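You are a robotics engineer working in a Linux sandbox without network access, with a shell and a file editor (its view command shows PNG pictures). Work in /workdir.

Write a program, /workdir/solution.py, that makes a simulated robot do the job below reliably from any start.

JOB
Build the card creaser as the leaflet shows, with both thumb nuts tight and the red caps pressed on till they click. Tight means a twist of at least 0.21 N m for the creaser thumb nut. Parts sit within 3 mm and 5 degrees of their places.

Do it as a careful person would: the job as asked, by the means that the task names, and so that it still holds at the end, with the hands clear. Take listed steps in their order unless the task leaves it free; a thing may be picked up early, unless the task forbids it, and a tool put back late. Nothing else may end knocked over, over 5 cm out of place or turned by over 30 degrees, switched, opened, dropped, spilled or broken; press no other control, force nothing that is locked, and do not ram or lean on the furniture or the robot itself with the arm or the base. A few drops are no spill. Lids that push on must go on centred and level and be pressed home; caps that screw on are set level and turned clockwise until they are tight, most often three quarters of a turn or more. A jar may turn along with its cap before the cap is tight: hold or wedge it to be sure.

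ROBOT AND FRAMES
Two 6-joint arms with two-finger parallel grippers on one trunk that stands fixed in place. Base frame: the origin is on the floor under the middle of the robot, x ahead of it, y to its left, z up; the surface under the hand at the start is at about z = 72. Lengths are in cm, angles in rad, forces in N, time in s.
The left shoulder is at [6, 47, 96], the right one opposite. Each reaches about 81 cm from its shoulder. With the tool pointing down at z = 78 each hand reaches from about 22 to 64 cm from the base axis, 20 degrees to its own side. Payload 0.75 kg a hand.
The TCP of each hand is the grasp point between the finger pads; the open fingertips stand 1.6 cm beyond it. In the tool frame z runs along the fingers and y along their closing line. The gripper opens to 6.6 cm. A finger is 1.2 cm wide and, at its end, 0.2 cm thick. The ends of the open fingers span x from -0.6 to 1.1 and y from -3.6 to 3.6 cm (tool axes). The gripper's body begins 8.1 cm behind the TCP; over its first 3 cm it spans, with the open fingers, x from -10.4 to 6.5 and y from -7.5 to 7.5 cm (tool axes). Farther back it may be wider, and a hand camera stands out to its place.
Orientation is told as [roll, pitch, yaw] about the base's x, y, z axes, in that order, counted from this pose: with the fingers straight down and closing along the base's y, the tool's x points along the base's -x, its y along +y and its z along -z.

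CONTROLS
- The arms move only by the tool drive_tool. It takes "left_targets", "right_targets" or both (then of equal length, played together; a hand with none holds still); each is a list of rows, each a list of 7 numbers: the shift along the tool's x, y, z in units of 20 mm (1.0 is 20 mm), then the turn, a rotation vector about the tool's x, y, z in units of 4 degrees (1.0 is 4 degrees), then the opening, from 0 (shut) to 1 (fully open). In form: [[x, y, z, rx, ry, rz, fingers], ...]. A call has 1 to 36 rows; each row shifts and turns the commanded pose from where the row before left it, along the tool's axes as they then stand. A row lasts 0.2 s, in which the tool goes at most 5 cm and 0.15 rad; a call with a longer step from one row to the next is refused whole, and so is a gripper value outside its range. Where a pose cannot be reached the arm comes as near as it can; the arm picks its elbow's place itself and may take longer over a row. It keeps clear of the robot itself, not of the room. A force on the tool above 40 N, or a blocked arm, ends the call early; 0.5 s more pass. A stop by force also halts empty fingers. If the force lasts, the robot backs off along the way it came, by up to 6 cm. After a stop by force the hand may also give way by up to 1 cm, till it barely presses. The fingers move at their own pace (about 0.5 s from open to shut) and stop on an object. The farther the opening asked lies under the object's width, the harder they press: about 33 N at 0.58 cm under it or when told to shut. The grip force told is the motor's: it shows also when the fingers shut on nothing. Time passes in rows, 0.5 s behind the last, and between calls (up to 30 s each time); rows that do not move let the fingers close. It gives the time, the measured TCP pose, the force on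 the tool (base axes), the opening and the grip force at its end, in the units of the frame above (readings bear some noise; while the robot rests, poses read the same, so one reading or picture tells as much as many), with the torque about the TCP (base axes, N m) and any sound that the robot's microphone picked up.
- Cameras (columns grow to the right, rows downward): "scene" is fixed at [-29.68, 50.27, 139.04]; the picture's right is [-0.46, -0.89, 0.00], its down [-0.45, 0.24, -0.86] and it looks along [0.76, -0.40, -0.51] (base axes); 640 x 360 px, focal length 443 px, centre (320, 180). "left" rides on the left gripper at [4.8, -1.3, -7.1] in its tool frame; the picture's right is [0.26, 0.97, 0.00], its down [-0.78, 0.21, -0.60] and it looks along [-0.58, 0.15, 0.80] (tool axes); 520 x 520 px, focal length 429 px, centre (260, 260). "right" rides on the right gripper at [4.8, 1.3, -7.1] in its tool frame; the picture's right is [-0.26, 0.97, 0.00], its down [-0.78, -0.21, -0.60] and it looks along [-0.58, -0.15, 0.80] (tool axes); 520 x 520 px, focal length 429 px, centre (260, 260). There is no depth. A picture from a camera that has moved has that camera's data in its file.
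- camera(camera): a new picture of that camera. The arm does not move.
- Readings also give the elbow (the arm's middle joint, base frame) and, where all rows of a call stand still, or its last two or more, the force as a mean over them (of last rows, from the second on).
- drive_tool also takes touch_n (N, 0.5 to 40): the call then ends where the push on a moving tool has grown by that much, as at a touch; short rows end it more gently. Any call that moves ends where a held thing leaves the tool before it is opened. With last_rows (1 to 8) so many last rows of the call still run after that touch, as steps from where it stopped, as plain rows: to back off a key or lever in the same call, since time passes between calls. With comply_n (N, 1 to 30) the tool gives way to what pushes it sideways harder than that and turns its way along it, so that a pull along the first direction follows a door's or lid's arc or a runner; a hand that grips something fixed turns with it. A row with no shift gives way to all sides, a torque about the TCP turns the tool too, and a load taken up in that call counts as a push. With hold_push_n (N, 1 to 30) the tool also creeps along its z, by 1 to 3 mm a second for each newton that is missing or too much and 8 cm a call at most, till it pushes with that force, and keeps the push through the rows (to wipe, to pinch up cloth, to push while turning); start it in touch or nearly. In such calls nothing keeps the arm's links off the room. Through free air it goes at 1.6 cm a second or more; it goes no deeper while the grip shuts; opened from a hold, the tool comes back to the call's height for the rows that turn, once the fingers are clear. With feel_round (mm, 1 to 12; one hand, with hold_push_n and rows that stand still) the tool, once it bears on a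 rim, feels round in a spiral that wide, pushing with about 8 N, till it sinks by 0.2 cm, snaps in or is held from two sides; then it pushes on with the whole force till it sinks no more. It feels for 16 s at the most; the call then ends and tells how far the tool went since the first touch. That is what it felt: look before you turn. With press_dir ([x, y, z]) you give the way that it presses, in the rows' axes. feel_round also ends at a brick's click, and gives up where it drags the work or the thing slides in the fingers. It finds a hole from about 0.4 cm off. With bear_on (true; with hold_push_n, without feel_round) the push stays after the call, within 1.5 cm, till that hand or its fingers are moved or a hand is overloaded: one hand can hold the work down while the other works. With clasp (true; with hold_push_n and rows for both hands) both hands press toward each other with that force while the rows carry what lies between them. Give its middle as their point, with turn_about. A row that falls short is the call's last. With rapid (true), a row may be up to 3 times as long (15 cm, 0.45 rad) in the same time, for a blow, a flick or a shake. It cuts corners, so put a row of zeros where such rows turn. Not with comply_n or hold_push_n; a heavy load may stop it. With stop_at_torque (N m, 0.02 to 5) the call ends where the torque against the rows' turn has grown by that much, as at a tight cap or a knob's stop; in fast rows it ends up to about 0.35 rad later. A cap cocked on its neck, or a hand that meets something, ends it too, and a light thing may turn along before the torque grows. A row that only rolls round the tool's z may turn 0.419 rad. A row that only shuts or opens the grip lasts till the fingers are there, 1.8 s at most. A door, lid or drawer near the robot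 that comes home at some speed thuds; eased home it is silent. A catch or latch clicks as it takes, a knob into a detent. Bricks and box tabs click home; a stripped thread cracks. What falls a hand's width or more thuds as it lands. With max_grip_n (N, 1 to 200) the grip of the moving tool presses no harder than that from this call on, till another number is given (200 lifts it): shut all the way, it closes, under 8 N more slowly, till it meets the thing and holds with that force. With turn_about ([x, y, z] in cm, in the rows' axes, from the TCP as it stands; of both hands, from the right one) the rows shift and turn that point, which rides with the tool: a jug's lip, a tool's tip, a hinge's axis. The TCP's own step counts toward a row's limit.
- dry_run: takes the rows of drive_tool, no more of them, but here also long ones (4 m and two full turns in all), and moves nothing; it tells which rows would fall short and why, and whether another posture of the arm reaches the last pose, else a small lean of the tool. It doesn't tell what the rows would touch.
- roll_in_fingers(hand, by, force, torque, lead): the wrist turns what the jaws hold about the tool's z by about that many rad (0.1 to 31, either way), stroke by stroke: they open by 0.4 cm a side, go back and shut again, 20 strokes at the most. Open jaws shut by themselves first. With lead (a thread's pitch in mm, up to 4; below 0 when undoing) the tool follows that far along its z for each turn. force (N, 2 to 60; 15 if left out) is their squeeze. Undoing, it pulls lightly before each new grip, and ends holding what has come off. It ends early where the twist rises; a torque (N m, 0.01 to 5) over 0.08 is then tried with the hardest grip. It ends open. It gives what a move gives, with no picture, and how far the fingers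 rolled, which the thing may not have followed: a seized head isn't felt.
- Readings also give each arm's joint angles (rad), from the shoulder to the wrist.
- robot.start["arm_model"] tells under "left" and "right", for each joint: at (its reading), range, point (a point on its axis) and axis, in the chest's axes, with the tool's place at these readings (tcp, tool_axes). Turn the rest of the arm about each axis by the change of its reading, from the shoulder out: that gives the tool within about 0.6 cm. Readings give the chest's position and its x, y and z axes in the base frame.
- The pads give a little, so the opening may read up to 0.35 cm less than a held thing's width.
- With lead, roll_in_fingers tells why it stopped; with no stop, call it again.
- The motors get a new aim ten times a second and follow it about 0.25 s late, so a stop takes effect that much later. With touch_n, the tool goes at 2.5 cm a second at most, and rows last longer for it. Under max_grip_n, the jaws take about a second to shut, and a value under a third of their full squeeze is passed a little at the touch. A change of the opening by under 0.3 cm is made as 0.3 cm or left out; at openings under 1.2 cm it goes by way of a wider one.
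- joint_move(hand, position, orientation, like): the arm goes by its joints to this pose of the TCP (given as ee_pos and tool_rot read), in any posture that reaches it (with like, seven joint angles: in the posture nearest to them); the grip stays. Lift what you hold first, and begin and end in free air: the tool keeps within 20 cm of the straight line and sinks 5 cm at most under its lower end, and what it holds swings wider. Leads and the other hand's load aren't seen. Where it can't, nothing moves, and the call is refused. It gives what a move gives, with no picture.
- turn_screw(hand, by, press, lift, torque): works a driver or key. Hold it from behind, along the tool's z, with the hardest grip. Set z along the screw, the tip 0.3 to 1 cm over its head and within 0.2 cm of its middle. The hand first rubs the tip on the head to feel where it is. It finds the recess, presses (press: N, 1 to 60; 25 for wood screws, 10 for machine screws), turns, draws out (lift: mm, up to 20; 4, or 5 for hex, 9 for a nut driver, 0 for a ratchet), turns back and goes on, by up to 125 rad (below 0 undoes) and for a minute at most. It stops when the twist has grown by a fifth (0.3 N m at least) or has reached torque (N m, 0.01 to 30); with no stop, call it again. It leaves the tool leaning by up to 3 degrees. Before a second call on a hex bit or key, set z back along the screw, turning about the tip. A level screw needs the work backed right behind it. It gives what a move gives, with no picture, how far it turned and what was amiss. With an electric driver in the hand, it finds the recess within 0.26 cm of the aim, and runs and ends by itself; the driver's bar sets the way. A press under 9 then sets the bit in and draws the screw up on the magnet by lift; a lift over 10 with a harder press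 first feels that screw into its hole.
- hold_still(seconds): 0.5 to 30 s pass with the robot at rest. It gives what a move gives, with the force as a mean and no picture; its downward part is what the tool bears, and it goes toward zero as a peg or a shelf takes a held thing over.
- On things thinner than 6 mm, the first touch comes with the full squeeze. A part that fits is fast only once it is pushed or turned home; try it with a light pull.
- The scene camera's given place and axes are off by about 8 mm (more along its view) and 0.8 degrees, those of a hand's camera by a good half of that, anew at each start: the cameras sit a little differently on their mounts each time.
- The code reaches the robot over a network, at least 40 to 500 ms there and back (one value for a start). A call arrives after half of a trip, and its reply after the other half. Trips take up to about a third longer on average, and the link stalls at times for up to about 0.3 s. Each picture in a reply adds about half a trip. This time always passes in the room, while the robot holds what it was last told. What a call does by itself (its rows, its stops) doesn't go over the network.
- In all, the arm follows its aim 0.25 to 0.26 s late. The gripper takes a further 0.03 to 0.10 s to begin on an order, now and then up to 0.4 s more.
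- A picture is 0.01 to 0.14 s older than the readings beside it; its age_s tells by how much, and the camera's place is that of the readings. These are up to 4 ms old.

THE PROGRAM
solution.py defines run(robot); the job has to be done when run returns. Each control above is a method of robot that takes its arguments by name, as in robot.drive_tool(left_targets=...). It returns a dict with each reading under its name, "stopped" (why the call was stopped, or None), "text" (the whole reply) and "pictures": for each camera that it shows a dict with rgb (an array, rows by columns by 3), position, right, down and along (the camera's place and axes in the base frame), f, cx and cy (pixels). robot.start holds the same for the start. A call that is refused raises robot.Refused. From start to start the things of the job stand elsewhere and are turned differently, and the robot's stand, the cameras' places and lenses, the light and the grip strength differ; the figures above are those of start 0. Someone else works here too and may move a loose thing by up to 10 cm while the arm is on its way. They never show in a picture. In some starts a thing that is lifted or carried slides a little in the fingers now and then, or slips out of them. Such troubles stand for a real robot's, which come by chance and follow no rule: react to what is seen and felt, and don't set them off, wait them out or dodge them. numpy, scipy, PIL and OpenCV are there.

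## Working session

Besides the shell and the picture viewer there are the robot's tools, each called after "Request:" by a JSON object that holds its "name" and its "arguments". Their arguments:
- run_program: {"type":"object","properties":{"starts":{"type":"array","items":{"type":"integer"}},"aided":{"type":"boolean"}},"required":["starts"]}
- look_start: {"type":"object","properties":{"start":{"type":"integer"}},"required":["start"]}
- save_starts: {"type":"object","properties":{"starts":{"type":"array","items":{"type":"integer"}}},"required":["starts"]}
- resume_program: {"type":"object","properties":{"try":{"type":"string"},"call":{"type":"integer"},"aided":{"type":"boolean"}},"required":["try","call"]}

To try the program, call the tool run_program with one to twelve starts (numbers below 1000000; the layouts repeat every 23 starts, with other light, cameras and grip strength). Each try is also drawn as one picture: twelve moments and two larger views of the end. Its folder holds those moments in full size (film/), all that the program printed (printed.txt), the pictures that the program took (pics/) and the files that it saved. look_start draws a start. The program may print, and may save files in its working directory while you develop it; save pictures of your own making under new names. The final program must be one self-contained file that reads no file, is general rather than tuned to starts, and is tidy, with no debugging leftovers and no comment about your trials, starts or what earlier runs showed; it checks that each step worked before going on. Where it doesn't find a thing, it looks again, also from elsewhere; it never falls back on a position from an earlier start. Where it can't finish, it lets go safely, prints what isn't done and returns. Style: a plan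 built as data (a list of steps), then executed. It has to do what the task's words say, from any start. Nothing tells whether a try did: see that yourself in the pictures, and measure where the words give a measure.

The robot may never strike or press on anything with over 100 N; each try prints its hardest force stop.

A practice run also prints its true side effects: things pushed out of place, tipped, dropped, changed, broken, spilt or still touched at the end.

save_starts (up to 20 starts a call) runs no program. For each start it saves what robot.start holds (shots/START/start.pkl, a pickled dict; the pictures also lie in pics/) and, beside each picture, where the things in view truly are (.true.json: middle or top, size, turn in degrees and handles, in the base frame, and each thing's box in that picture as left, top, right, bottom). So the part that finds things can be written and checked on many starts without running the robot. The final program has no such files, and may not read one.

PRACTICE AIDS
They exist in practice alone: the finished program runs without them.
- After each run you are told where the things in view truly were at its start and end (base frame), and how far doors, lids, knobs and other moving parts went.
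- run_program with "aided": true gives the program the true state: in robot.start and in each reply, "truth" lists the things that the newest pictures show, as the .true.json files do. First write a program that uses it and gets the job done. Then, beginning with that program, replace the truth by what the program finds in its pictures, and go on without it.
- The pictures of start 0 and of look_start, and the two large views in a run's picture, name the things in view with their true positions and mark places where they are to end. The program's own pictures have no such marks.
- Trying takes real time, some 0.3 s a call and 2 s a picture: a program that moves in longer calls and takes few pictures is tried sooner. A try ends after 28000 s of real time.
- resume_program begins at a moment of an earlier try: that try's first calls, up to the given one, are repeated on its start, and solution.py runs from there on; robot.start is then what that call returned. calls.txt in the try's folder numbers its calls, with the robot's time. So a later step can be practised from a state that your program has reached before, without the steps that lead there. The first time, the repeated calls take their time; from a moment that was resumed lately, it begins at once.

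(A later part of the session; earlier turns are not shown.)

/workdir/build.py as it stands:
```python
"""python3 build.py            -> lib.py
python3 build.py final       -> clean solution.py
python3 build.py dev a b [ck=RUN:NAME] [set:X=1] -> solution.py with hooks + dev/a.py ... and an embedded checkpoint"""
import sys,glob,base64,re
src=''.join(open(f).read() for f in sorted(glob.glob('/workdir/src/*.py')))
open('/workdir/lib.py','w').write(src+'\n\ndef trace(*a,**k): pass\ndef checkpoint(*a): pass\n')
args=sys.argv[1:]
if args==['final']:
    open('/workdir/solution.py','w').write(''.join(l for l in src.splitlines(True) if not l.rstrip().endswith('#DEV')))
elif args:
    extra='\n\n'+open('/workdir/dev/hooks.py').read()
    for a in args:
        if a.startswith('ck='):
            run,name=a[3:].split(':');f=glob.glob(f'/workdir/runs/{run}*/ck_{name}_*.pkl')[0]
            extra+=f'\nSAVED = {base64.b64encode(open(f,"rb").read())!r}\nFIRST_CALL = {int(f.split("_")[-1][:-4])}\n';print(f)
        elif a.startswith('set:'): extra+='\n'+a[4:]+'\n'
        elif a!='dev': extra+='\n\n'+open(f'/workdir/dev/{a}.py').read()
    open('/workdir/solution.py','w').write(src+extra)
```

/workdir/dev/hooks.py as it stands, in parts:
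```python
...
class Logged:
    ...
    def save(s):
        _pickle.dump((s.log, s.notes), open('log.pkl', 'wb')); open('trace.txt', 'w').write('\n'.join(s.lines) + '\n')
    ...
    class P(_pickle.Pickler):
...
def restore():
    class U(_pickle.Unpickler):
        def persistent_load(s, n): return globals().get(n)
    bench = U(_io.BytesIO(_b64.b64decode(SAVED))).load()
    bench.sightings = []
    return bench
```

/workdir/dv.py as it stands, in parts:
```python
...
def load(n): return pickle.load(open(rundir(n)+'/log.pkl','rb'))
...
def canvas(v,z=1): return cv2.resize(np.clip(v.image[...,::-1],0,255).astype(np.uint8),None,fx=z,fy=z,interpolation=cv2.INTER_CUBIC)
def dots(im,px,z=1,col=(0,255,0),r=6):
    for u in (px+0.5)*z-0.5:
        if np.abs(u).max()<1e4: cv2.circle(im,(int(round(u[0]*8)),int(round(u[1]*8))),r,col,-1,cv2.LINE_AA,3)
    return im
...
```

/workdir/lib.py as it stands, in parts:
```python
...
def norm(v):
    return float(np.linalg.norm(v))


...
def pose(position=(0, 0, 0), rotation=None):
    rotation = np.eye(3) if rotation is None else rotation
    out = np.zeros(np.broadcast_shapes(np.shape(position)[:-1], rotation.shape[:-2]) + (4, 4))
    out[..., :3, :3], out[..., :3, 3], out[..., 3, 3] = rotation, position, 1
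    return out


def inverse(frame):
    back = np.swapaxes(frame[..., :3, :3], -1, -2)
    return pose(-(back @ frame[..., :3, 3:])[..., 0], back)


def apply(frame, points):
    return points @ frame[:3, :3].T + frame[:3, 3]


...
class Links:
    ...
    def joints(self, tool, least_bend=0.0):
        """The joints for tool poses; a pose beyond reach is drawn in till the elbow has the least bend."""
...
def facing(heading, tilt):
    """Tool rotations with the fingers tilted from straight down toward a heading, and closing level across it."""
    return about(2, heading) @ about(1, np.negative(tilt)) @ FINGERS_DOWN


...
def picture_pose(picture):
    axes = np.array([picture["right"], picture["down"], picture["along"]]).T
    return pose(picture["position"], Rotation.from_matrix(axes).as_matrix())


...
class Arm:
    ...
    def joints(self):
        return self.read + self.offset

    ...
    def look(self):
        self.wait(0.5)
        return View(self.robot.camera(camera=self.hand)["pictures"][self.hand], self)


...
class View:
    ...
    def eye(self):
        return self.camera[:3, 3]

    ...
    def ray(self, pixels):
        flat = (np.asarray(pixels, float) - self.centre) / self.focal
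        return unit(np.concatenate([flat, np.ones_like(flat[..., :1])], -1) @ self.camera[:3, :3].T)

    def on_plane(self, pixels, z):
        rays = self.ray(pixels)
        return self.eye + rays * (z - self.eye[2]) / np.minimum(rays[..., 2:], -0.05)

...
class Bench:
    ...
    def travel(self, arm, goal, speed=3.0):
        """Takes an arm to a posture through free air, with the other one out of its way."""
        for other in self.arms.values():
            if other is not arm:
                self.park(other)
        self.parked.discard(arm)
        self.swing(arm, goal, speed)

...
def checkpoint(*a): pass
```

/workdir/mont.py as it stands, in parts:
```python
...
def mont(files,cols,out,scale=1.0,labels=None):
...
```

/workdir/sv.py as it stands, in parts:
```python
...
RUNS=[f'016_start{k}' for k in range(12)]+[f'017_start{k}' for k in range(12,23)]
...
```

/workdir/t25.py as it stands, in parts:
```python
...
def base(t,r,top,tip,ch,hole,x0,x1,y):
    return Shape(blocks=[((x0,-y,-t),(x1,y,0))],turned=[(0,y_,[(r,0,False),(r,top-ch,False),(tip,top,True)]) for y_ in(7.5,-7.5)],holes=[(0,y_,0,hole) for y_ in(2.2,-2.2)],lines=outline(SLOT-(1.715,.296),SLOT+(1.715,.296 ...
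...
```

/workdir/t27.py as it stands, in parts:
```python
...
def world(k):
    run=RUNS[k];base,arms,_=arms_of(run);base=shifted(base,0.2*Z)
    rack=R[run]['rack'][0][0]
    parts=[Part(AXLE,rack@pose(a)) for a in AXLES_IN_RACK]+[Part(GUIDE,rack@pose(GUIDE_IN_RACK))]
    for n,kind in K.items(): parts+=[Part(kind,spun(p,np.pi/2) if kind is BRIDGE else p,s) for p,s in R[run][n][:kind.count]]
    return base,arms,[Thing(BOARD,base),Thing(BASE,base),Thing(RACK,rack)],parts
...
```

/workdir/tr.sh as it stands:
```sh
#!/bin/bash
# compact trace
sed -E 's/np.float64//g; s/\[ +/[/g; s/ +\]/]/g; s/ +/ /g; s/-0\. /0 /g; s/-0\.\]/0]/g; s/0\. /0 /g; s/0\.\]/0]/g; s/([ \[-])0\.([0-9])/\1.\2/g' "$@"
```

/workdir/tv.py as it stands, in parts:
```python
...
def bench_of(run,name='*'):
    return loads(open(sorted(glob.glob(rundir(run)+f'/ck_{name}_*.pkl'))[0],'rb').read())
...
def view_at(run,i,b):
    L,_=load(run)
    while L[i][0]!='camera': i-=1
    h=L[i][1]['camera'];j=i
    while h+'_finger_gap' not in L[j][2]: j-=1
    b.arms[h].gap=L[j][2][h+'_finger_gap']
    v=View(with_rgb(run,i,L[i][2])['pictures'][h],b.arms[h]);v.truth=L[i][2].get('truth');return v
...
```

```bash
cd /workdir && cat dv.py mont.py t27.py && ls runs && ls runs/026_start22 && ./tr.sh runs/026_start22/trace.txt | cut -c1-150 | head -120
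```

```text
import pickle,glob,cv2,numpy as np,os
from mont import mont
np.set_printoptions(precision=3,suppress=True,linewidth=200)
def rundir(n): return glob.glob(f'/workdir/runs/{n}*')[0] if not os.path.isdir(f'/workdir/runs/{n}') else f'/workdir/runs/{n}'
def load(n): return pickle.load(open(rundir(n)+'/log.pkl','rb'))
import functools
@functools.cache
def picmap(n):
    L,_=load(n);fs=sorted((f for f in glob.glob(rundir(n)+'/pics/*.png') if not os.path.basename(f).startswith('000')),key=lambda f:int(os.path.basename(f).split('_')[0]))
    idx=[i for i,l in enumerate(L) if l[0]=='camera'];assert len(idx)==len(fs),(len(idx),len(fs));return dict(zip(idx,fs))
def with_rgb(n,i,r):
    r=dict(r)
    if 'pictures' in r:
        r['pictures']={h:dict(p,rgb=cv2.imread(picmap(n)[i] if i else f'{rundir(n)}/pics/000_{h}.png')[...,::-1].copy()) for h,p in r['pictures'].items()}
    return r
class Fake:
    def __init__(s,start): s.start=start
def canvas(v,z=1): return cv2.resize(np.clip(v.image[...,::-1],0,255).astype(np.uint8),None,fx=z,fy=z,interpolation=cv2.INTER_CUBIC)
def dots(im,px,z=1,col=(0,255,0),r=6):
    for u in (px+0.5)*z-0.5:
        if np.abs(u).max()<1e4: cv2.circle(im,(int(round(u[0]*8)),int(round(u[1]*8))),r,col,-1,cv2.LINE_AA,3)
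    return im
def overlay(v,items,z=1,im=None,col=(0,255,0)):
    import lib
    im=canvas(v,z) if im is None else im
    for shape,place in items:
        p,*_=lib.visible_edges(shape,place,v,(),4)
        dots(im,v.project(p),z,col)
    return im
import sys,cv2,numpy as np
def mont(files,cols,out,scale=1.0,labels=None):
    ims=[cv2.imread(f) if isinstance(f,str) else f for f in files]
    ims=[cv2.resize(i,None,fx=scale,fy=scale,interpolation=cv2.INTER_CUBIC if scale>1 else cv2.INTER_AREA) for i in ims]
    h=max(i.shape[0] for i in ims);w=max(i.shape[1] for i in ims)
    rows=(len(ims)+cols-1)//cols
    M=np.zeros((rows*h,cols*w,3),np.uint8)
    for k,i in enumerate(ims):
        r,c=divmod(k,cols);M[r*h:r*h+i.shape[0],c*w:c*w+i.shape[1]]=i
        if labels: cv2.putText(M,str(labels[k]),(c*w+4,r*h+18),0,0.6,(0,255,255),2)
    cv2.imwrite(out,M)
from sv import *
import pickle,time,sys
R=pickle.load(open('found.pkl','rb'));K={k.name:k for k in LOOSE_KINDS}
def world(k):
    run=RUNS[k];base,arms,_=arms_of(run);base=shifted(base,0.2*Z)
    rack=R[run]['rack'][0][0]
    parts=[Part(AXLE,rack@pose(a)) for a in AXLES_IN_RACK]+[Part(GUIDE,rack@pose(GUIDE_IN_RACK))]
    for n,kind in K.items(): parts+=[Part(kind,spun(p,np.pi/2) if kind is BRIDGE else p,s) for p,s in R[run][n][:kind.count]]
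    return base,arms,[Thing(BOARD,base),Thing(BASE,base),Thing(RACK,rack)],parts
if __name__=='__main__':
    base,arms,fixed,parts=world(int(sys.argv[1]))
    for p in parts:
        s=f'{p.kind.name:7s}{(p.centre-base[:3,3]).round()} tilt {np.degrees(angle(p.axis,Z)):.0f}';t=time.time()
        for h,a in arms.items():
            c,tools=pick_options(a.links,p.kind,p.pose,fixed+[q for q in parts if q is not p])
            g=grips(p.kind)[0];ph=np.degrees(np.arctan2(g[:,0,2],-g[:,2,2]))[np.isfinite(c)].round().astype(int)
            s+=f'  {h} {c.min():.2f} {(int(ph.min()),int(ph.max())) if len(ph) else ""}'
        print(s,f'{time.time()-t:.2f}s')
    for kind,seat in((AXLE,Seat(base@pose((0,2.2,3.75)),1.5)),(WHEEL,Seat(base@pose((0,2.2,.7)),9)),(RING,Seat(base@pose((0,-2.2,.7)),9))):
        ax=[Part(AXLE,base@pose((0,y,3.75))) for y in(2.2,-2.2)] if kind is not AXLE else []
        for h,a in arms.items():
            t=time.time();g=grips(kind)[0];c,tools,drop=seat_options(a.links,kind,seat,backed(g,-.5),fixed+ax+parts[2:]);ph=np.degrees(np.arctan2(g[:,0,2],-g[:,2,2])).round().astype(int)
            print(kind.name,h,[(int(p),round(float(x),1),round(float(d),1)) for p,x,d in zip(ph,c,drop) if np.isfinite(x)][:12],f'{time.time()-t:.2f}s')
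002_start1
004_start0
005_start0
005_start3
005_start5
006_start3
006_start5
007_start0
008_start0
010_start4
011_start4
012_start30
012_start4
013_start0
014_start4
015_start0
016_start0
016_start1
016_start10
016_start11
016_start2
016_start3
016_start4
016_start5
016_start6
016_start7
016_start8
016_start9
017_start12
017_start13
017_start14
017_start15
017_start16
017_start17
017_start18
017_start19
017_start20
017_start21
017_start22
018_start22
018_start3
018_start7
019_start7
020_start7
021_start7
022_start7
023_start7
024_start7
025_start7
026_start22
026_start4
026_start7
calls.txt
ck_0_81.pkl
ck_1_105.pkl
ck_2_136.pkl
ck_3_163.pkl
ck_4_190.pkl
ck_5_221.pkl
film
film.png
log.pkl
pics
printed.txt
solution.py
trace.txt
81 161s == left axle .26 right 19.90
85 178s examine axle .82 [.39 .02 -.12 .02 -.05 0]
88 182s examine axle .76 [-.09 -.06 -.07 -.02 .06 0]
90 187s at pick [.05 .09 -.01 0 -.01 0] [-3.7 -1.4 1.3]
91 189s gripped .89 33.10 [.06 .19 -.01 .01 -.01 0]
94 194s held .89 .83 226 [.15 .04 -.17 .01 0 0]
94 194s seat .16 .00 21.00
97 202s held .89 .85 223 [.01 0 -.01 0 0 0]
97 202s creaser .93 242 [.02 -.13 -.01 0 0 0]
100 209s push 0 [-.03 .05 .2] [-.05 .02 -.58 0 -.01 0] [-1.1 -1. 1.4]
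101 211s lowered [-.05 .03 .16 0 -.01 0] [-2.3 -3.3 3.4]
105 217s creaser .98 202 [.03 -.09 -.01 0 0 0]
105 217s check .85 205 [.05 .08 .02 0 0 0]
105 217s == right axle .08 right 9.90
108 223s examine axle .83 [.34 -.01 -.1 .02 -.06 0]
111 228s examine axle .80 [-.15 -.08 -.03 -.01 .04 0]
116 238s at pick [.08 .03 -.04 .01 -.01 0] [5.8 3. -2.1]
117 240s gripped .89 33.20 [.07 .03 .01 .01 -.01 0]
120 244s held .89 .81 218 [.09 -.03 .03 -.01 .02 0]
120 244s seat .48 .00 11.06
123 250s held .89 .79 216 [0 0 0 0 0 0]
123 250s creaser .84 230 [.02 -.07 -.04 0 0 0]
129 266s push 0 [-.03 -.09 .23] [0 .15 -.21 0 -.01 0] [-1.7 -3.1 5.2]
131 276s push 1 [.01 .01 .44] [-.07 .11 -.54 0 -.02 .01] [-3.9 -4.1 1.4]
132 278s lowered [.16 .22 .39 .01 -.01 0] [-7.1 -7.9 .9]
136 284s creaser .86 220 [-.01 -.1 .01 0 0 0]
136 284s check .79 208 [.05 .09 0 .01 0 0]
136 284s == ring of layer 1 1.35 left 9.39
140 298s examine ring .91 [.14 -.18 -.1 .01 -.01 0]
143 303s examine ring .93 [-.07 -.02 .09 -.02 .01 0]
147 313s at pick [-.05 -.07 0 0 0 -.01] [-3.7 -.7 -3.8]
148 314s gripped 2.62 33.20 [-.01 -.16 .05 0 -.01 -.01]
151 319s held 2.62 .71 145 [-.05 -.08 -.08 .01 .04 0]
151 319s seat 1.17 2.02 12.12
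154 326s held 2.62 .64 145 [-.01 .01 .01 0 -.01 0]
154 326s creaser .85 275 [-.11 -.08 .01 0 0 0]
158 335s push 0 [-.03 -.02 .25] [.03 .07 -.72 .01 0 0] [-2.2 3.2 .4]
159 340s lowered [.13 .02 .21 0 0 0] [1.5 -.3 1.5]
163 346s creaser .86 362 [-.09 -.05 .03 0 0 0]
163 346s check .90 40 [-.01 .01 .09 -.01 .01 0]
163 346s == wheel of layer 1 1.08 left .44
166 354s examine wheel .73 [.08 .05 .05 .01 0 0]
169 358s examine wheel .69 [-.03 -.05 0 0 0 0]
171 363s at pick [-.05 -.01 -.01 0 .01 .01] [-2.4 3.6 3.3]
172 365s gripped 5.09 32.70 [0 -.14 -.03 0 0 .01]
175 370s held 5.09 .56 410 [-.04 -.03 0 .01 -.02 0]
175 370s seat .83 1.01 .78
179 382s held 5.09 .55 410 [.01 -.03 0 -.01 0 0]
179 382s creaser .93 82 [.09 -.02 .03 0 0 0]
185 396s push 0 [-.03 -.04 .24] [-.06 .09 -.82 .02 0 0] [-4.9 7. 0]
186 401s lowered [.17 -.13 .32 0 0 -.01] [-.3 -1.1 1.9]
190 408s creaser .68 401 [.12 -.01 .06 0 0 0]
190 408s check .77 170 [.06 0 .01 .01 -.01 0]
190 408s == ring of layer 2 .56 left 1.14
193 417s examine ring .96 [.03 -.1 -.07 -.02 .01 0]
196 422s examine ring .84 [-.03 -.03 .05 0 .02 0]
198 427s at pick [-.01 .02 -.02 0 0 0] [-3. 2.4 2.5]
199 428s gripped 2.69 33.20 [.25 .04 -.04 0 -.01 0]
202 434s held 2.69 .69 155 [.08 0 -.07 .01 .02 0]
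202 434s seat .55 1.08 3.06
205 440s held 2.69 .77 156 [.02 0 0 -.03 -.05 0]
205 440s creaser .66 392 [-.01 -.07 .04 0 0 -.01]
210 451s push 0 [.02 -.05 .35] [.25 -.31 .07 -.01 0 0] [-4.8 5.6 6.8]
216 470s push 1 [-.06 .03 .36] [-.06 -.05 -.41 0 .01 0] [-2.7 2.7 .9]
217 475s lowered [-.15 .03 .15 0 0 0] [.4 -.1 1.4]
221 482s creaser .66 706 [-.03 -.07 .01 0 0 0]
221 482s check .88 89 [-.16 .05 .07 0 .01 0]
221 482s == wheel of layer 2 .67 left 9.66
224 489s examine wheel .83 [.06 -.11 -.04 -.01 0 0]
227 493s examine wheel .69 [-.03 -.05 .02 0 .01 0]
230 500s at pick [0 -.02 -.06 0 .01 -.01] [-5.1 2.5 1.3]
231 502s gripped 5.04 33.20 [.05 .04 -.06 .01 0 -.01]
232 505s ! drive_tool stopped in row 12 (left hand): the held thing left the tool; the commanded pose is now the measured one []
234 506s held .00 .09 187 [-.32 0 0 0 -.07 0]
234 506s setback the wheel isn't held as it should be
```

View /workdir/start0/pics/000_scene.png

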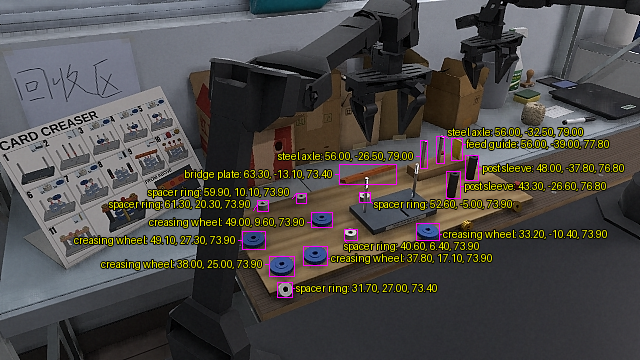

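```bash
cd /workdir && ls runs/026_start22/film runs/026_start4/film && cat runs/026_start22/printed.txt | head -30 && sed -n 1,12p runs/026_start22/calls.txt && python3 - <<'E'
import json,glob
for s in (0,4,22,5,16):
    for f in sorted(glob.glob(f'/workdir/shots/{s}/pics/*.true.json')):
        d=json.load(open(f))
        items=d if isinstance(d,list) else d.get('things',d)
        for t in items:
            n=t.get('name',t.get('thing'))
            if not any(w in str(n) for w in ('wheel','ring','axle','sleeve','bridge','guide','nut','cap')): print(s,f.split('/')[-1],t)
E
```

```text
runs/026_start22/film:
00_0s.png
01_28s.png
02_58s.png
03_86s.png
04_111s.png
05_142s.png
06_172s.png
07_216s.png
08_266s.png
09_332s.png
10_417s.png
11_507s.png

runs/026_start4/film:
00_0s.png
01_29s.png
02_56s.png
03_79s.png
04_105s.png
05_131s.png
06_168s.png
07_218s.png
08_278s.png
09_327s.png
10_407s.png
11_502s.png
setback at 5 the wheel isn't held as it should be
1 2.1 s hold_still
2 2.4 s camera
3 4.8 s hold_still
4 5.0 s camera
5 9.1 s drive_tool
6 12.8 s drive_tool
7 14.1 s hold_still
8 14.3 s camera
9 17.5 s drive_tool
10 18.7 s hold_still
11 18.9 s camera
12 22.0 s drive_tool
```

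```bash
cd /workdir && ls shots | head; ls shots/0 shots/0/pics; python3 - <<'E'
import cv2,glob,numpy as np
from mont import mont
for r in ('22','4'):
    fs=sorted(glob.glob(f'runs/026_start{r}/film/*.png'));ims=[cv2.imread(f) for f in fs]
    print(ims[0].shape)
fs=sorted(glob.glob(f'runs/026_start22/film/*.png'))
ims=[cv2.imread(f) for f in fs]
mont([ims[i] for i in (0,6,7,8,9,10)],2,'v/a.png',1,[fs[i].split('/')[-1] for i in (0,6,7,8,9,10)])
E
```

```text
0
1
10
11
12
13
14
15
16
17
shots/0:
pics
start.pkl

shots/0/pics:
000_left.json
000_left.png
000_left.true.json
000_right.json
000_right.png
000_right.true.json
000_scene.json
000_scene.png
000_scene.true.json
(400, 640, 3)
(400, 640, 3)
```

View /workdir/v/a.png

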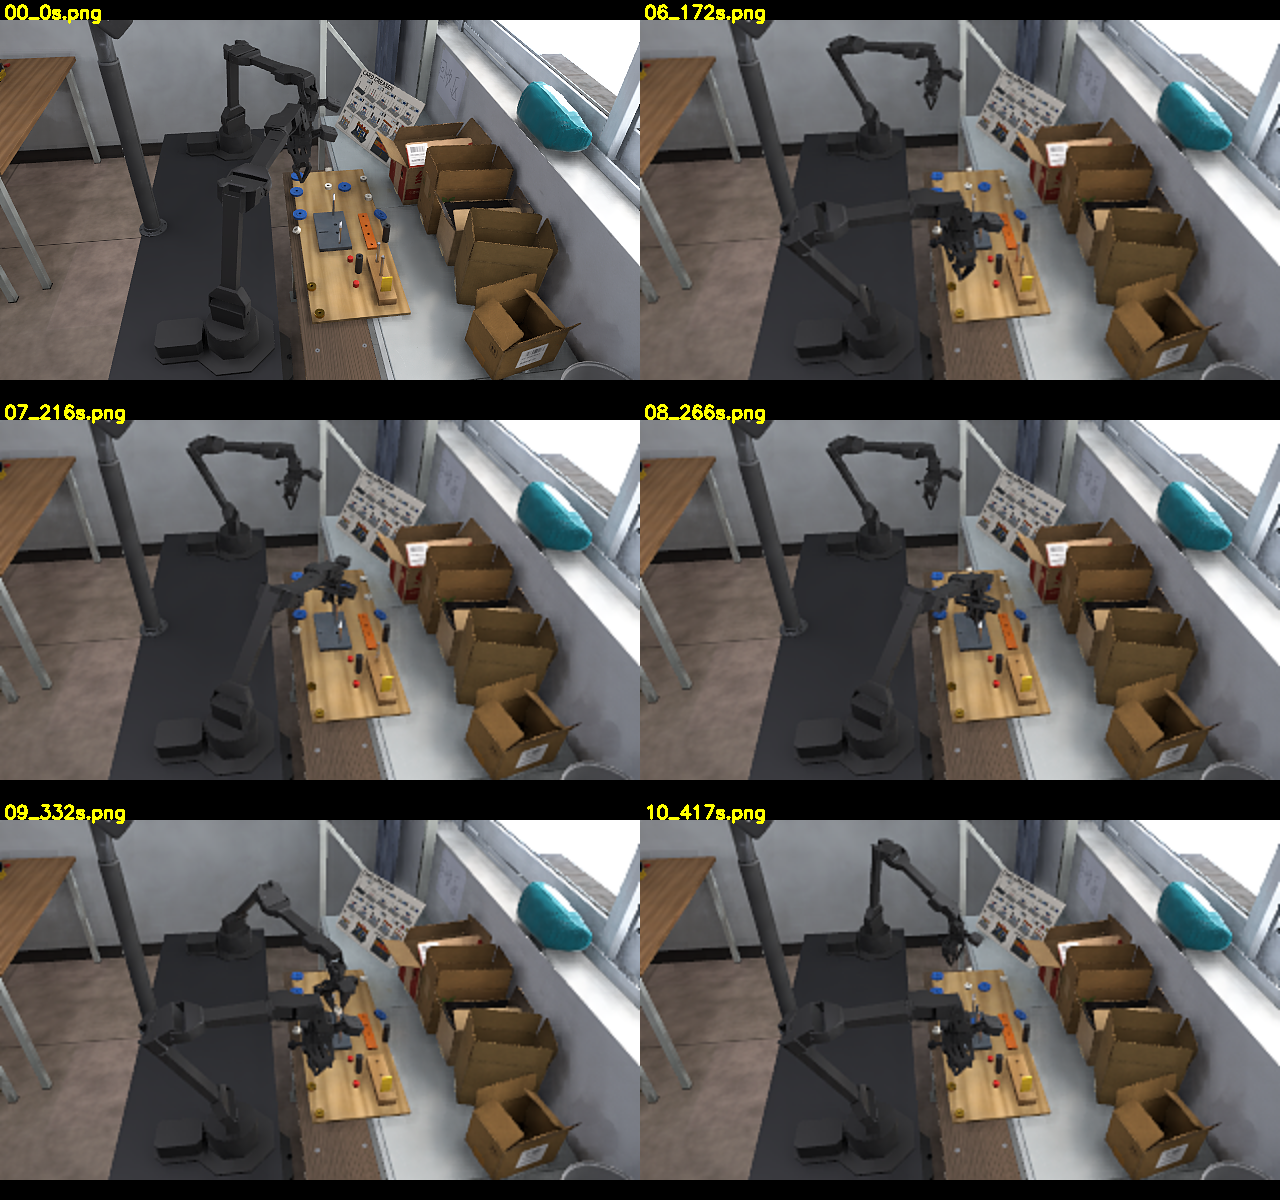

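```bash
cd /workdir && python3 - <<'E'
import cv2,glob,numpy as np
from mont import mont
fs=sorted(glob.glob(f'runs/026_start22/pics/*.png'),key=lambda f:int(f.split('/')[-1].split('_')[0]))
print(len(fs))
mont(fs[3:33],6,'v/a.png',0.45,[f.split('/')[-1] for f in fs[3:33]])
E
```

```text
58
```

View /workdir/v/a.png

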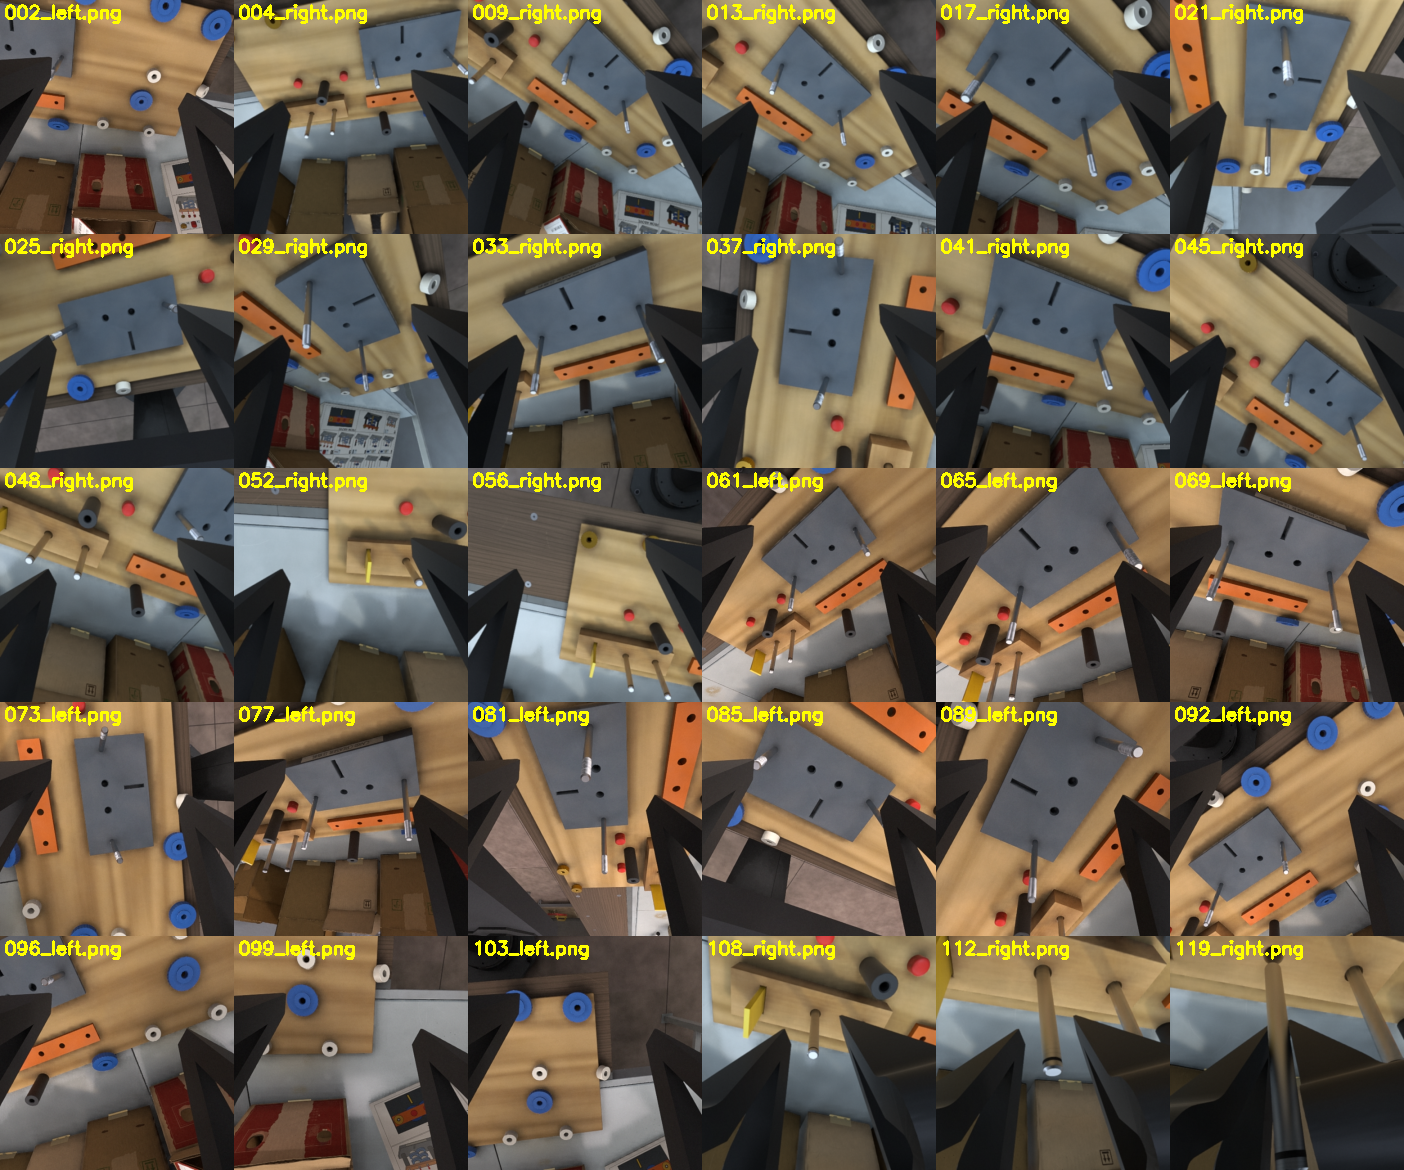

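```bash
cd /workdir && python3 - <<'E'
import json,glob,collections
d=json.load(open('shots/0/pics/000_scene.true.json'))
print(type(d), str(d)[:600])
names=collections.defaultdict(list)
for f in sorted(glob.glob('shots/*/pics/*.true.json')):
    d=json.load(open(f))
    for t in d:
        names[t['name']].append((f.split('/')[1],t))
for n,l in names.items(): print(n,len(l))
E
python3 - <<'E'
import sys; sys.path.insert(0,'/workdir')
from dv import *
import collections
names=collections.defaultdict(list)
for r in ('026_start22','026_start4','026_start7'):
    L,_=load(r)
    for i,l in enumerate(L):
        for t in l[2].get('truth') or []:
            if not any(w in t['name'] for w in ('wheel','ring','axle','sleeve','bridge','guide','nut','cap')):
                names[r,t['name']].append((i,{k:v for k,v in t.items() if k not in('name','box','boxes')}))
for k,l in names.items(): print(k,len(l),l[0],l[-1] if 'red' in k[1] else '')
E
```

```text
<class 'dict'> {'time_s': 0.0, 'things': [{'name': 'steel axle', 'centre': [56.0, -26.5, 79.0], 'size': [1.0, 1.0, 10.5], 'yaw': -90.0, 'tilt': 0, 'foot_top_z': [73.8, 84.3], 'box': [420, 140, 427, 168]}, {'name': 'steel axle', 'centre': [56.0, -32.5, 79.0], 'size': [1.0, 1.0, 10.5], 'yaw': -90.0, 'tilt': 0, 'foot_top_z': [73.8, 84.3], 'box': [436, 136, 444, 163]}, {'name': 'creasing wheel', 'centre': [38.0, 25.0, 73.9], 'size': [5.2, 5.2, 1.4], 'yaw': -90.0, 'tilt': 0, 'foot_top_z': [73.2, 74.6], 'box': [269, 256, 294, 276]}, {'name': 'spacer ring', 'centre': [31.7, 27.0, 73.4], 'size': [2.8, 2.8, 1.4], 'yaTraceback (most recent call last):
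  File "<stdin>", line 8, in <module>
TypeError: string indices must be integers, not 'str'
```

```bash
cd /workdir && python3 - <<'E'
import json,glob,collections
names=collections.defaultdict(list)
for f in sorted(glob.glob('shots/*/pics/*.true.json')):
    d=json.load(open(f))
    for t in d['things']:
        names[t['name']].append((f.split('/')[1],t))
for n,l in names.items():
    print(n,len(l), l[0] if not any(w in n for w in ('wheel','ring','axle','sleeve','bridge','guide')) else '')
import sys
from dv import *
names=collections.defaultdict(list)
for r in glob.glob('runs/0*'):
    r=r.split('/')[-1]
    try: L,_=load(r)
    except Exception: continue
    for i,l in enumerate(L):
        tr=l[2].get('truth') or []
        if isinstance(tr,dict): tr=tr.get('things',[])
        for t in tr:
            if not any(w in t['name'] for w in ('wheel','ring','axle','sleeve','bridge','guide','nut','cap')):
                names[t['name']].append((r,i,{k:v for k,v in t.items() if k not in('name','box','boxes')}))
for k,l in names.items(): print(k,len(l),l[0],l[-1] if 'red' in k else '')
E
```

```text
steel axle 162 
creasing wheel 405 
spacer ring 402 
post sleeve 162 
bridge plate 81 
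feed guide 81 
creaser thumb nut 3 ('14', {'name': 'creaser thumb nut', 'centre': [36.8, -15.9, 74.0], 'size': [3.0, 3.0, 1.6], 'yaw': 14.0, 'tilt': 0, 'foot_top_z': [73.2, 74.8]})
```

```bash
cd /workdir && cat > dev/x6.py <<'E'
def run(robot):
    robot = Logged(robot)
    try:
        b = restore()
        for hand, ys in (('left', (40, 22, 5)), ('right', (5, -15, -35))):
            arm = b.arms[hand]
            for y in ys:
                goal = arm.links.joints(pose(b.base[:3, 3] + (-5, y, 27), facing(0, 0.5)))
                b.travel(arm, goal); arm.look()
        checkpoint(b, 'end')
    except Exception:
        _tb.print_exc(limit=-3)
    finally:
        robot.save()
E
python3 build.py dev x6 ck=026_start7:0
```

```text
/workdir/runs/026_start7/ck_0_81.pkl
```

Request:
{"name": "resume_program", "arguments": {"try": "026_start7", "call": 81, "aided": true}}

```text
start 7: the program ran to its end; ended at 191 s after 19 calls; force stops 0; side effects: none; picture: runs/027_start7/film.png
truly, at the start (base frame, cm): steel axle middle [51.0, -21.5, 79.0], turned -90.0 degrees; steel axle middle [51.0, -27.5, 79.0], turned -90.0 degrees; creasing wheel middle [48.4, 25.3, 73.9], turned 92.0 degrees; spacer ring middle [54.4, 23.3, 73.9], turned 107.0 degrees; creasing wheel middle [34.0, 26.1, 73.9], turned 93.0 degrees; spacer ring middle [26.7, 17.2, 73.4], turned 80.0 degrees; creasing wheel middle [41.9, 12.1, 73.9], turned -10.0 degrees; spacer ring middle [29.3, 1.3, 73.9], turned 39.0 degrees; creasing wheel middle [41.5, 30.0, 73.9], turned -90.0 degrees; spacer ring middle [56.4, -9.5, 73.9], turned -64.0 degrees; creasing wheel middle [41.5, 21.5, 73.9], turned -90.0 degrees; spacer ring middle [55.3, 17.9, 73.9], turned 155.0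 degrees; post sleeve middle [28.9, -9.4, 76.8], turned -30.0 degrees; post sleeve middle [28.0, -26.1, 76.8], turned -166.0 degrees; bridge plate middle [55.9, 1.1, 73.7], turned 140.0 degrees; feed guide middle [51.0, -34.0, 77.8], turned -90.0 degrees
truly, at the end (base frame, cm): steel axle middle [51.0, -21.5, 79.0], turned -90.0 degrees; steel axle middle [51.0, -27.5, 79.0], turned -90.0 degrees; creasing wheel middle [48.4, 25.3, 73.9], turned 92.0 degrees; spacer ring middle [54.4, 23.3, 73.9], turned 107.0 degrees; creasing wheel middle [34.0, 26.1, 73.9], turned 93.0 degrees; spacer ring middle [26.7, 17.2, 73.4], turned 80.0 degrees; creasing wheel middle [41.9, 12.1, 73.9], turned -10.0 degrees; spacer ring middle [29.3, 1.3, 73.9], turned 39.0 degrees; creasing wheel middle [41.5, 30.0, 73.9], turned -90.0 degrees; spacer ring middle [56.4, -9.5, 73.9], turned -64.0 degrees; creasing wheel middle [41.5, 21.5, 73.9], turned -90.0 degrees; spacer ring middle [55.3, 17.9, 73.9], turned 155.0 degrees; post sleeve middle [28.9, -9.4, 76.8], turned -30.0 degrees; post sleeve middle [28.0, -26.1, 76.8], turned -166.0 degrees; bridge plate middle [55.9, 1.1, 73.7], turned 140.0 degrees; feed guide middle [51.0, -34.0, 77.8], turned -90.0 degrees
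```

```bash
cd /workdir && cat > t37.py <<'E'
from tv import *
run='027_start7';b=bench_of(run,'end');L,_=load(run)
V=[view_at(run,i,b) for i,l in enumerate(L) if l[0]=='camera']
if __name__=='__main__':
    mont([canvas(v)[::-1,::-1].copy() for v in V],3,'v/a.png',1,list(range(6)));print(b.base)
E
python3 t37.py
```

```text
Traceback (most recent call last):
  File "/workdir/t37.py", line 3, in <module>
    V=[view_at(run,i,b) for i,l in enumerate(L) if l[0]=='camera']
       ~~~~~~~^^^^^^^^^
  File "/workdir/tv.py", line 19, in view_at
    v=View(with_rgb(run,i,L[i][2])['pictures'][h],b.arms[h]);v.truth=L[i][2].get('truth');return v
           ~~~~~~~~^^^^^^^^^^^^^^^
  File "/workdir/dv.py", line 14, in with_rgb
    r['pictures']={h:dict(p,rgb=cv2.imread(picmap(n)[i] if i else f'{rundir(n)}/pics/000_{h}.png')[...,::-1].copy()) for h,p in r['pictures'].items()}
                                           ~~~~~~^^^
  File "/workdir/dv.py", line 10, in picmap
    idx=[i for i,l in enumerate(L) if l[0]=='camera'];assert len(idx)==len(fs),(len(idx),len(fs));return dict(zip(idx,fs))
                                                             ^^^^^^^^^^^^^^^^^
AssertionError: (6, 7)
```

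View /workdir/v/a.png

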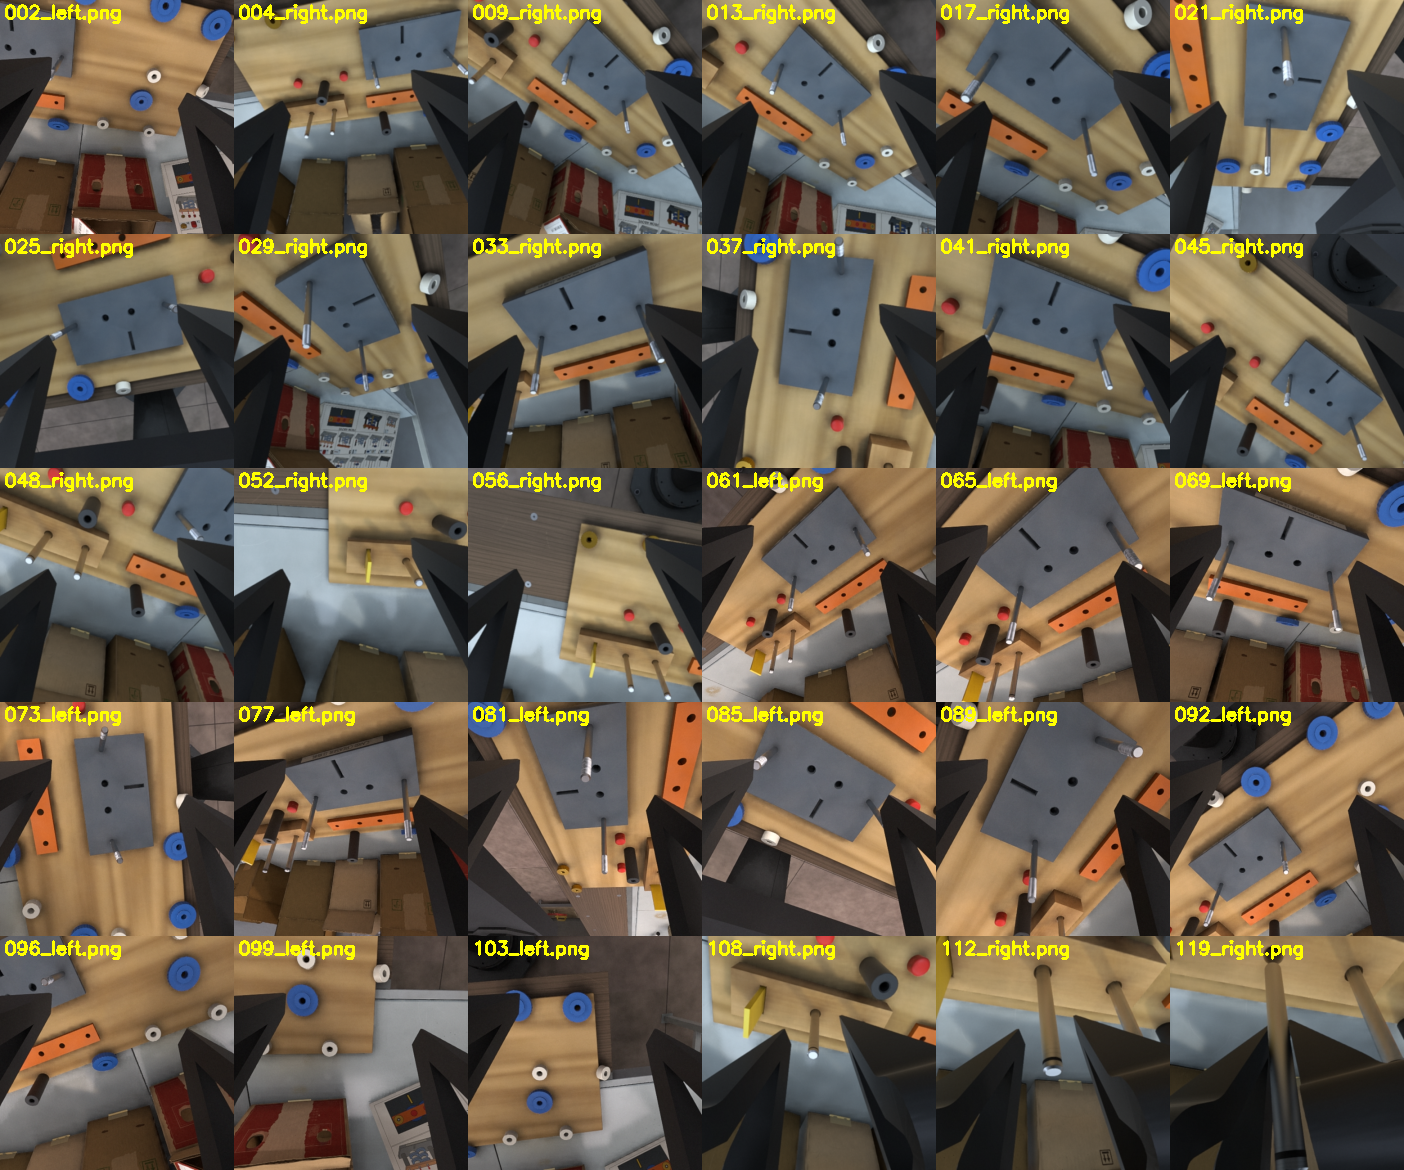

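```bash
cd /workdir && ls runs/027_start7/pics | grep png; python3 - <<'E'
s=open('dv.py').read()
s=s.replace("assert len(idx)==len(fs),(len(idx),len(fs));return dict(zip(idx,fs))","return dict(zip(idx,fs[len(fs)-len(idx):]))")
open('dv.py','w').write(s)
E
python3 t37.py
```

```text
104_left.png
107_left.png
111_left.png
114_left.png
119_right.png
123_right.png
126_right.png
[[ 1.     0.009  0.    40.317]
 [-0.009  1.     0.    -3.191]
 [ 0.     0.     1.    75.   ]
 [ 0.     0.     0.     1.   ]]
```

View /workdir/v/a.png

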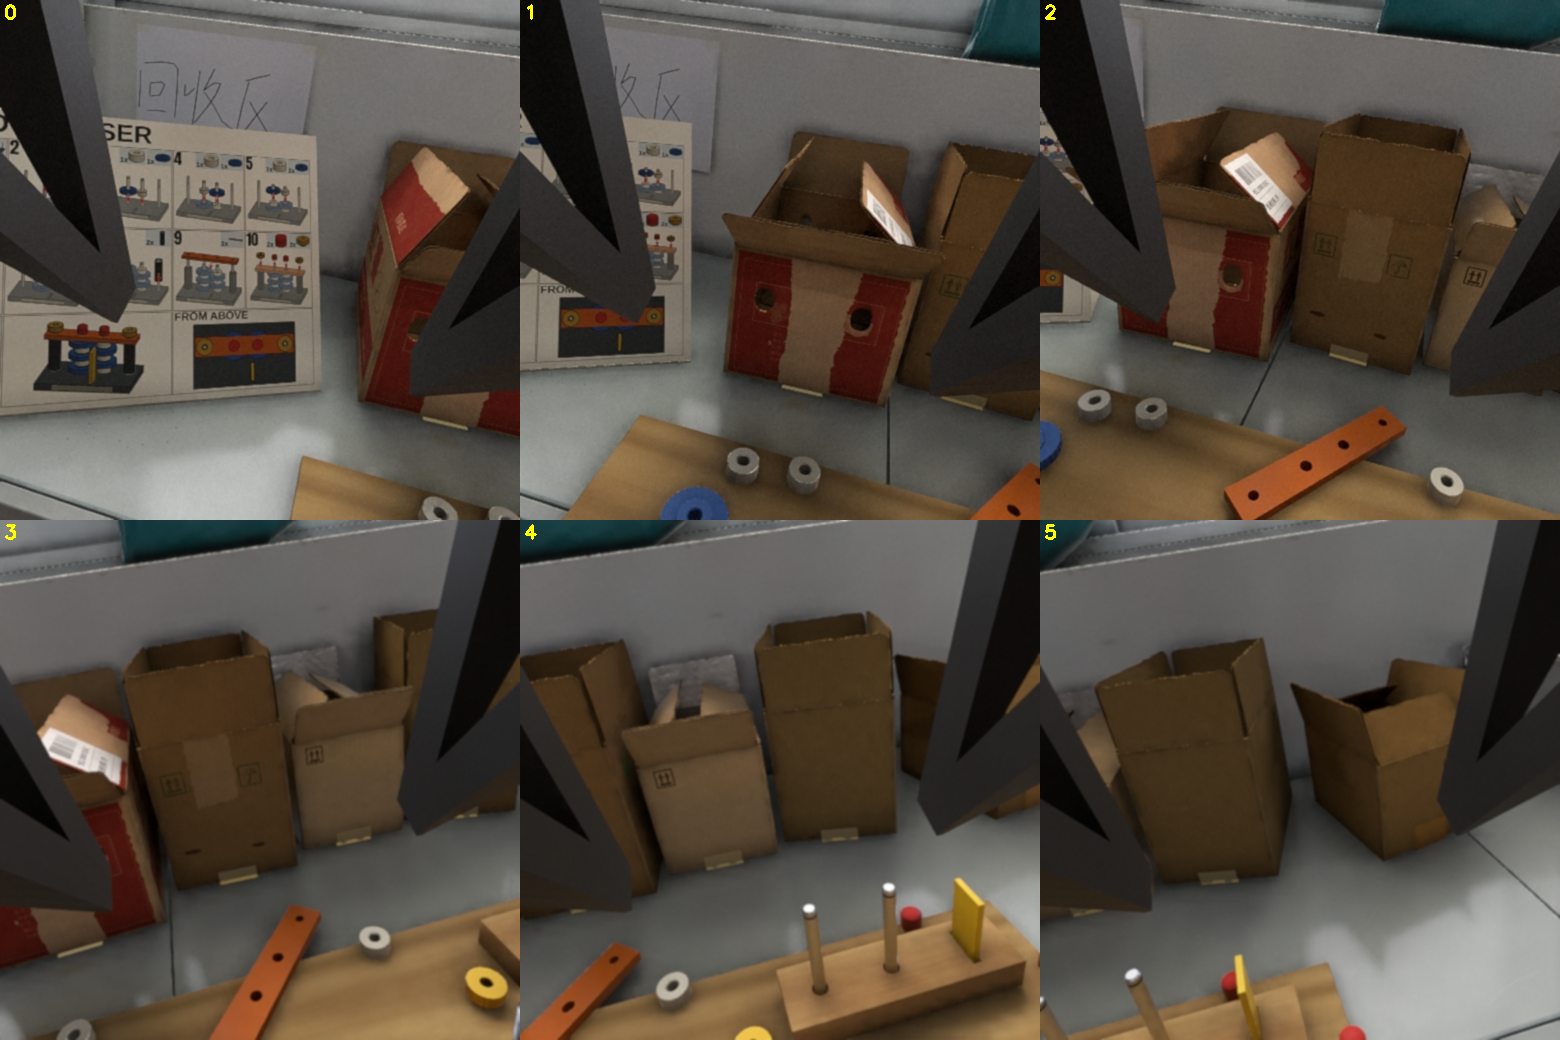

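```bash
cd /workdir && cat > t38.py <<'E'
from t37 import *
def tri(obs):
    A=np.zeros((3,3));c=np.zeros(3);rs=[]
    for k,x,y in obs:
        d=V[k].ray((519-x,519-y));P=np.eye(3)-np.outer(d,d);A+=P;c+=P@V[k].eye;rs.append((P,V[k].eye))
    p=np.linalg.solve(A,c);return apply(inverse(b.base),p).round(1),round(max(norm(P@(p-e)) for P,e in rs),2)
for n,o in dict(redL=[(0,403,261),(1,203,214)],redR=[(1,420,254),(2,241,228),(3,120,266)],c2L=[(2,280,135),(3,128,157)],c2R=[(2,430,152),(3,268,135),(4,58,152)],
  c3L=[(3,295,190),(4,102,208)],c3R=[(3,412,166),(4,232,190)],c4L=[(4,235,127),(5,57,165)],c4R=[(4,371,109),(5,190,150)],c5=[(4,376,135),(5,251,163)],
  leafTR=[(0,316,137),(1,171,123)],leafBR=[(0,321,391),(1,171,361)]).items(): print(n,*tri(o))
for n,(k,x,y) in dict(redBL=(1,205,370),redBR=(1,366,404),c2BL=(3,176,369),c2BR=(3,297,346),c3BL=(4,150,353),c3BR=(4,256,332),c4BL=(4,264,321),c4BR=(4,376,313),c5=(5,345,338),leafB=(0,2,414)).items():
    print(n,apply(inverse(b.base),V[k].on_plane((519-x,519-y),72)).round(1))
E
python3 t38.py
```

```text
redL [23.1 33.1 17.6] 0.76
redR [25.  13.  16.8] 1.19
c2L [25.8 10.2 25.3] 0.29
c2R [32.5 -3.5 24.6] 0.22
c3L [32.9 -5.8 18.2] 0.27
c3R [ 31.6 -19.3  18.3] 0.13
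c4L [ 37.  -21.4  23.6] 0.04
c4R [ 31.5 -35.2  23.7] 0.2
c5 [ 47.7 -43.6  17.6] 0.03
leafTR [40.4 44.1 23.3] 0.02
leafBR [27.4 37.1 -2.8] 0.03
redBL [27.6 32.7 -3. ]
redBR [29.  13.2 -3. ]
c2BL [34.5 12.1 -3. ]
c2BR [33.1 -3.9 -3. ]
c3BL [36.5 -5.6 -3. ]
c3BR [ 35.5 -19.9  -3. ]
c4BL [ 37.7 -21.5  -3. ]
c4BR [ 33.3 -36.3  -3. ]
c5 [ 31.2 -49.6  -3. ]
leafB [12.4 66.6 -3. ]
```

```bash
cd /workdir && cat sv.py | head -40; cat > t39.py <<'E'
from t27 import *
ims=[]
for k in (0,5,11,16,9,20):
    base,arms,fixed,parts=world(k)
    st=load(RUNS[k])[0][0][2]['pictures']['scene'];im=cv2.imread(f'runs/{RUNS[k]}/pics/000_scene.png')
    cam=picture_pose(st);P=apply(base,np.array([(23.1,33.1,17.6),(25,13,16.8),(27.6,32.7,-3),(29,13.2,-3),(27.4,37.1,-3),(40.4,44.1,23.3),(31.6,-19.3,18.3),(32.5,-3.5,24.6),(16.8,38,-1.8),(-13.2,38,-1.8)]))
    s=(P-cam[:3,3])@cam[:3,:3];dots(im,s[:,:2]/s[:,2:]*st['f']+(st['cx'],st['cy']),1,r=20);ims.append(im)
mont(ims,2,'v/a.png')
E
python3 t39.py
```

```text
from lib import *
from dv import *
import lib
RUNS=[f'016_start{k}' for k in range(12)]+[f'017_start{k}' for k in range(12,23)]
def arms_of(run):
    L,N=load(run);cal=[n for n in N if n[1]=='cal'][0];st=L[0][2];arms={}
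    for h in HANDS:
        a=Arm.__new__(Arm);a.hand=h;a.links=Links(st['arm_model'][h],st['chest position']);a.offset,a.mount,a.given_mount=cal[3][h];a.gap=6.59;arms[h]=a
    return cal[2],arms,L
def views_of(run):
    base,arms,L=arms_of(run);V=[]
    for i,(k,a,r) in enumerate(L):
        if k=='camera' and i>4:
            h=a['camera'];v=View(with_rgb(run,i,r)['pictures'][h],arms[h]);v.truth=r.get('truth');V.append(v)
    if base[2,3]<74.9:
        base=shifted(base,0.2*Z)
        for a in arms.values(): a.links.shoulder=a.links.shoulder+0.2*Z
        for v in V: v.refresh()
    return base,V
def prep(run):
    base,V=views_of(run)
    gb=apply(base,np.array(list(itertools.product(np.arange(-6,3,1.),np.arange(-8,8,1.),[0]))))
    for h in HANDS:
        vs=[v for v in V if v.arm.hand==h]
        vs[0].arm.grey=np.median(np.vstack([v.pick(v.image,v.project(gb))[v.shows(gb)] for v in vs]),0)
    return base,V
def crop(v,part,size=110,z=2,draw=True):
    u=v.project(part.centre);r=int(max(18,1.25*norm(part.shape.half)*v.focal/norm(v.eye-part.centre)));z=size/r
    M=np.array([[z,0,size-z*u[0]],[0,z,size-z*u[1]]])
    im=cv2.warpAffine(np.clip(v.image[...,::-1],0,255).astype(np.uint8),M,(2*size,2*size),flags=cv2.INTER_CUBIC)
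    if draw:
        p,*_=lib.visible_edges(part.shape,part.pose,v,(),4);q=v.project(p)*z+M[:,2]
        dots(im,q,1,(0,255,0),8)
    return im
```

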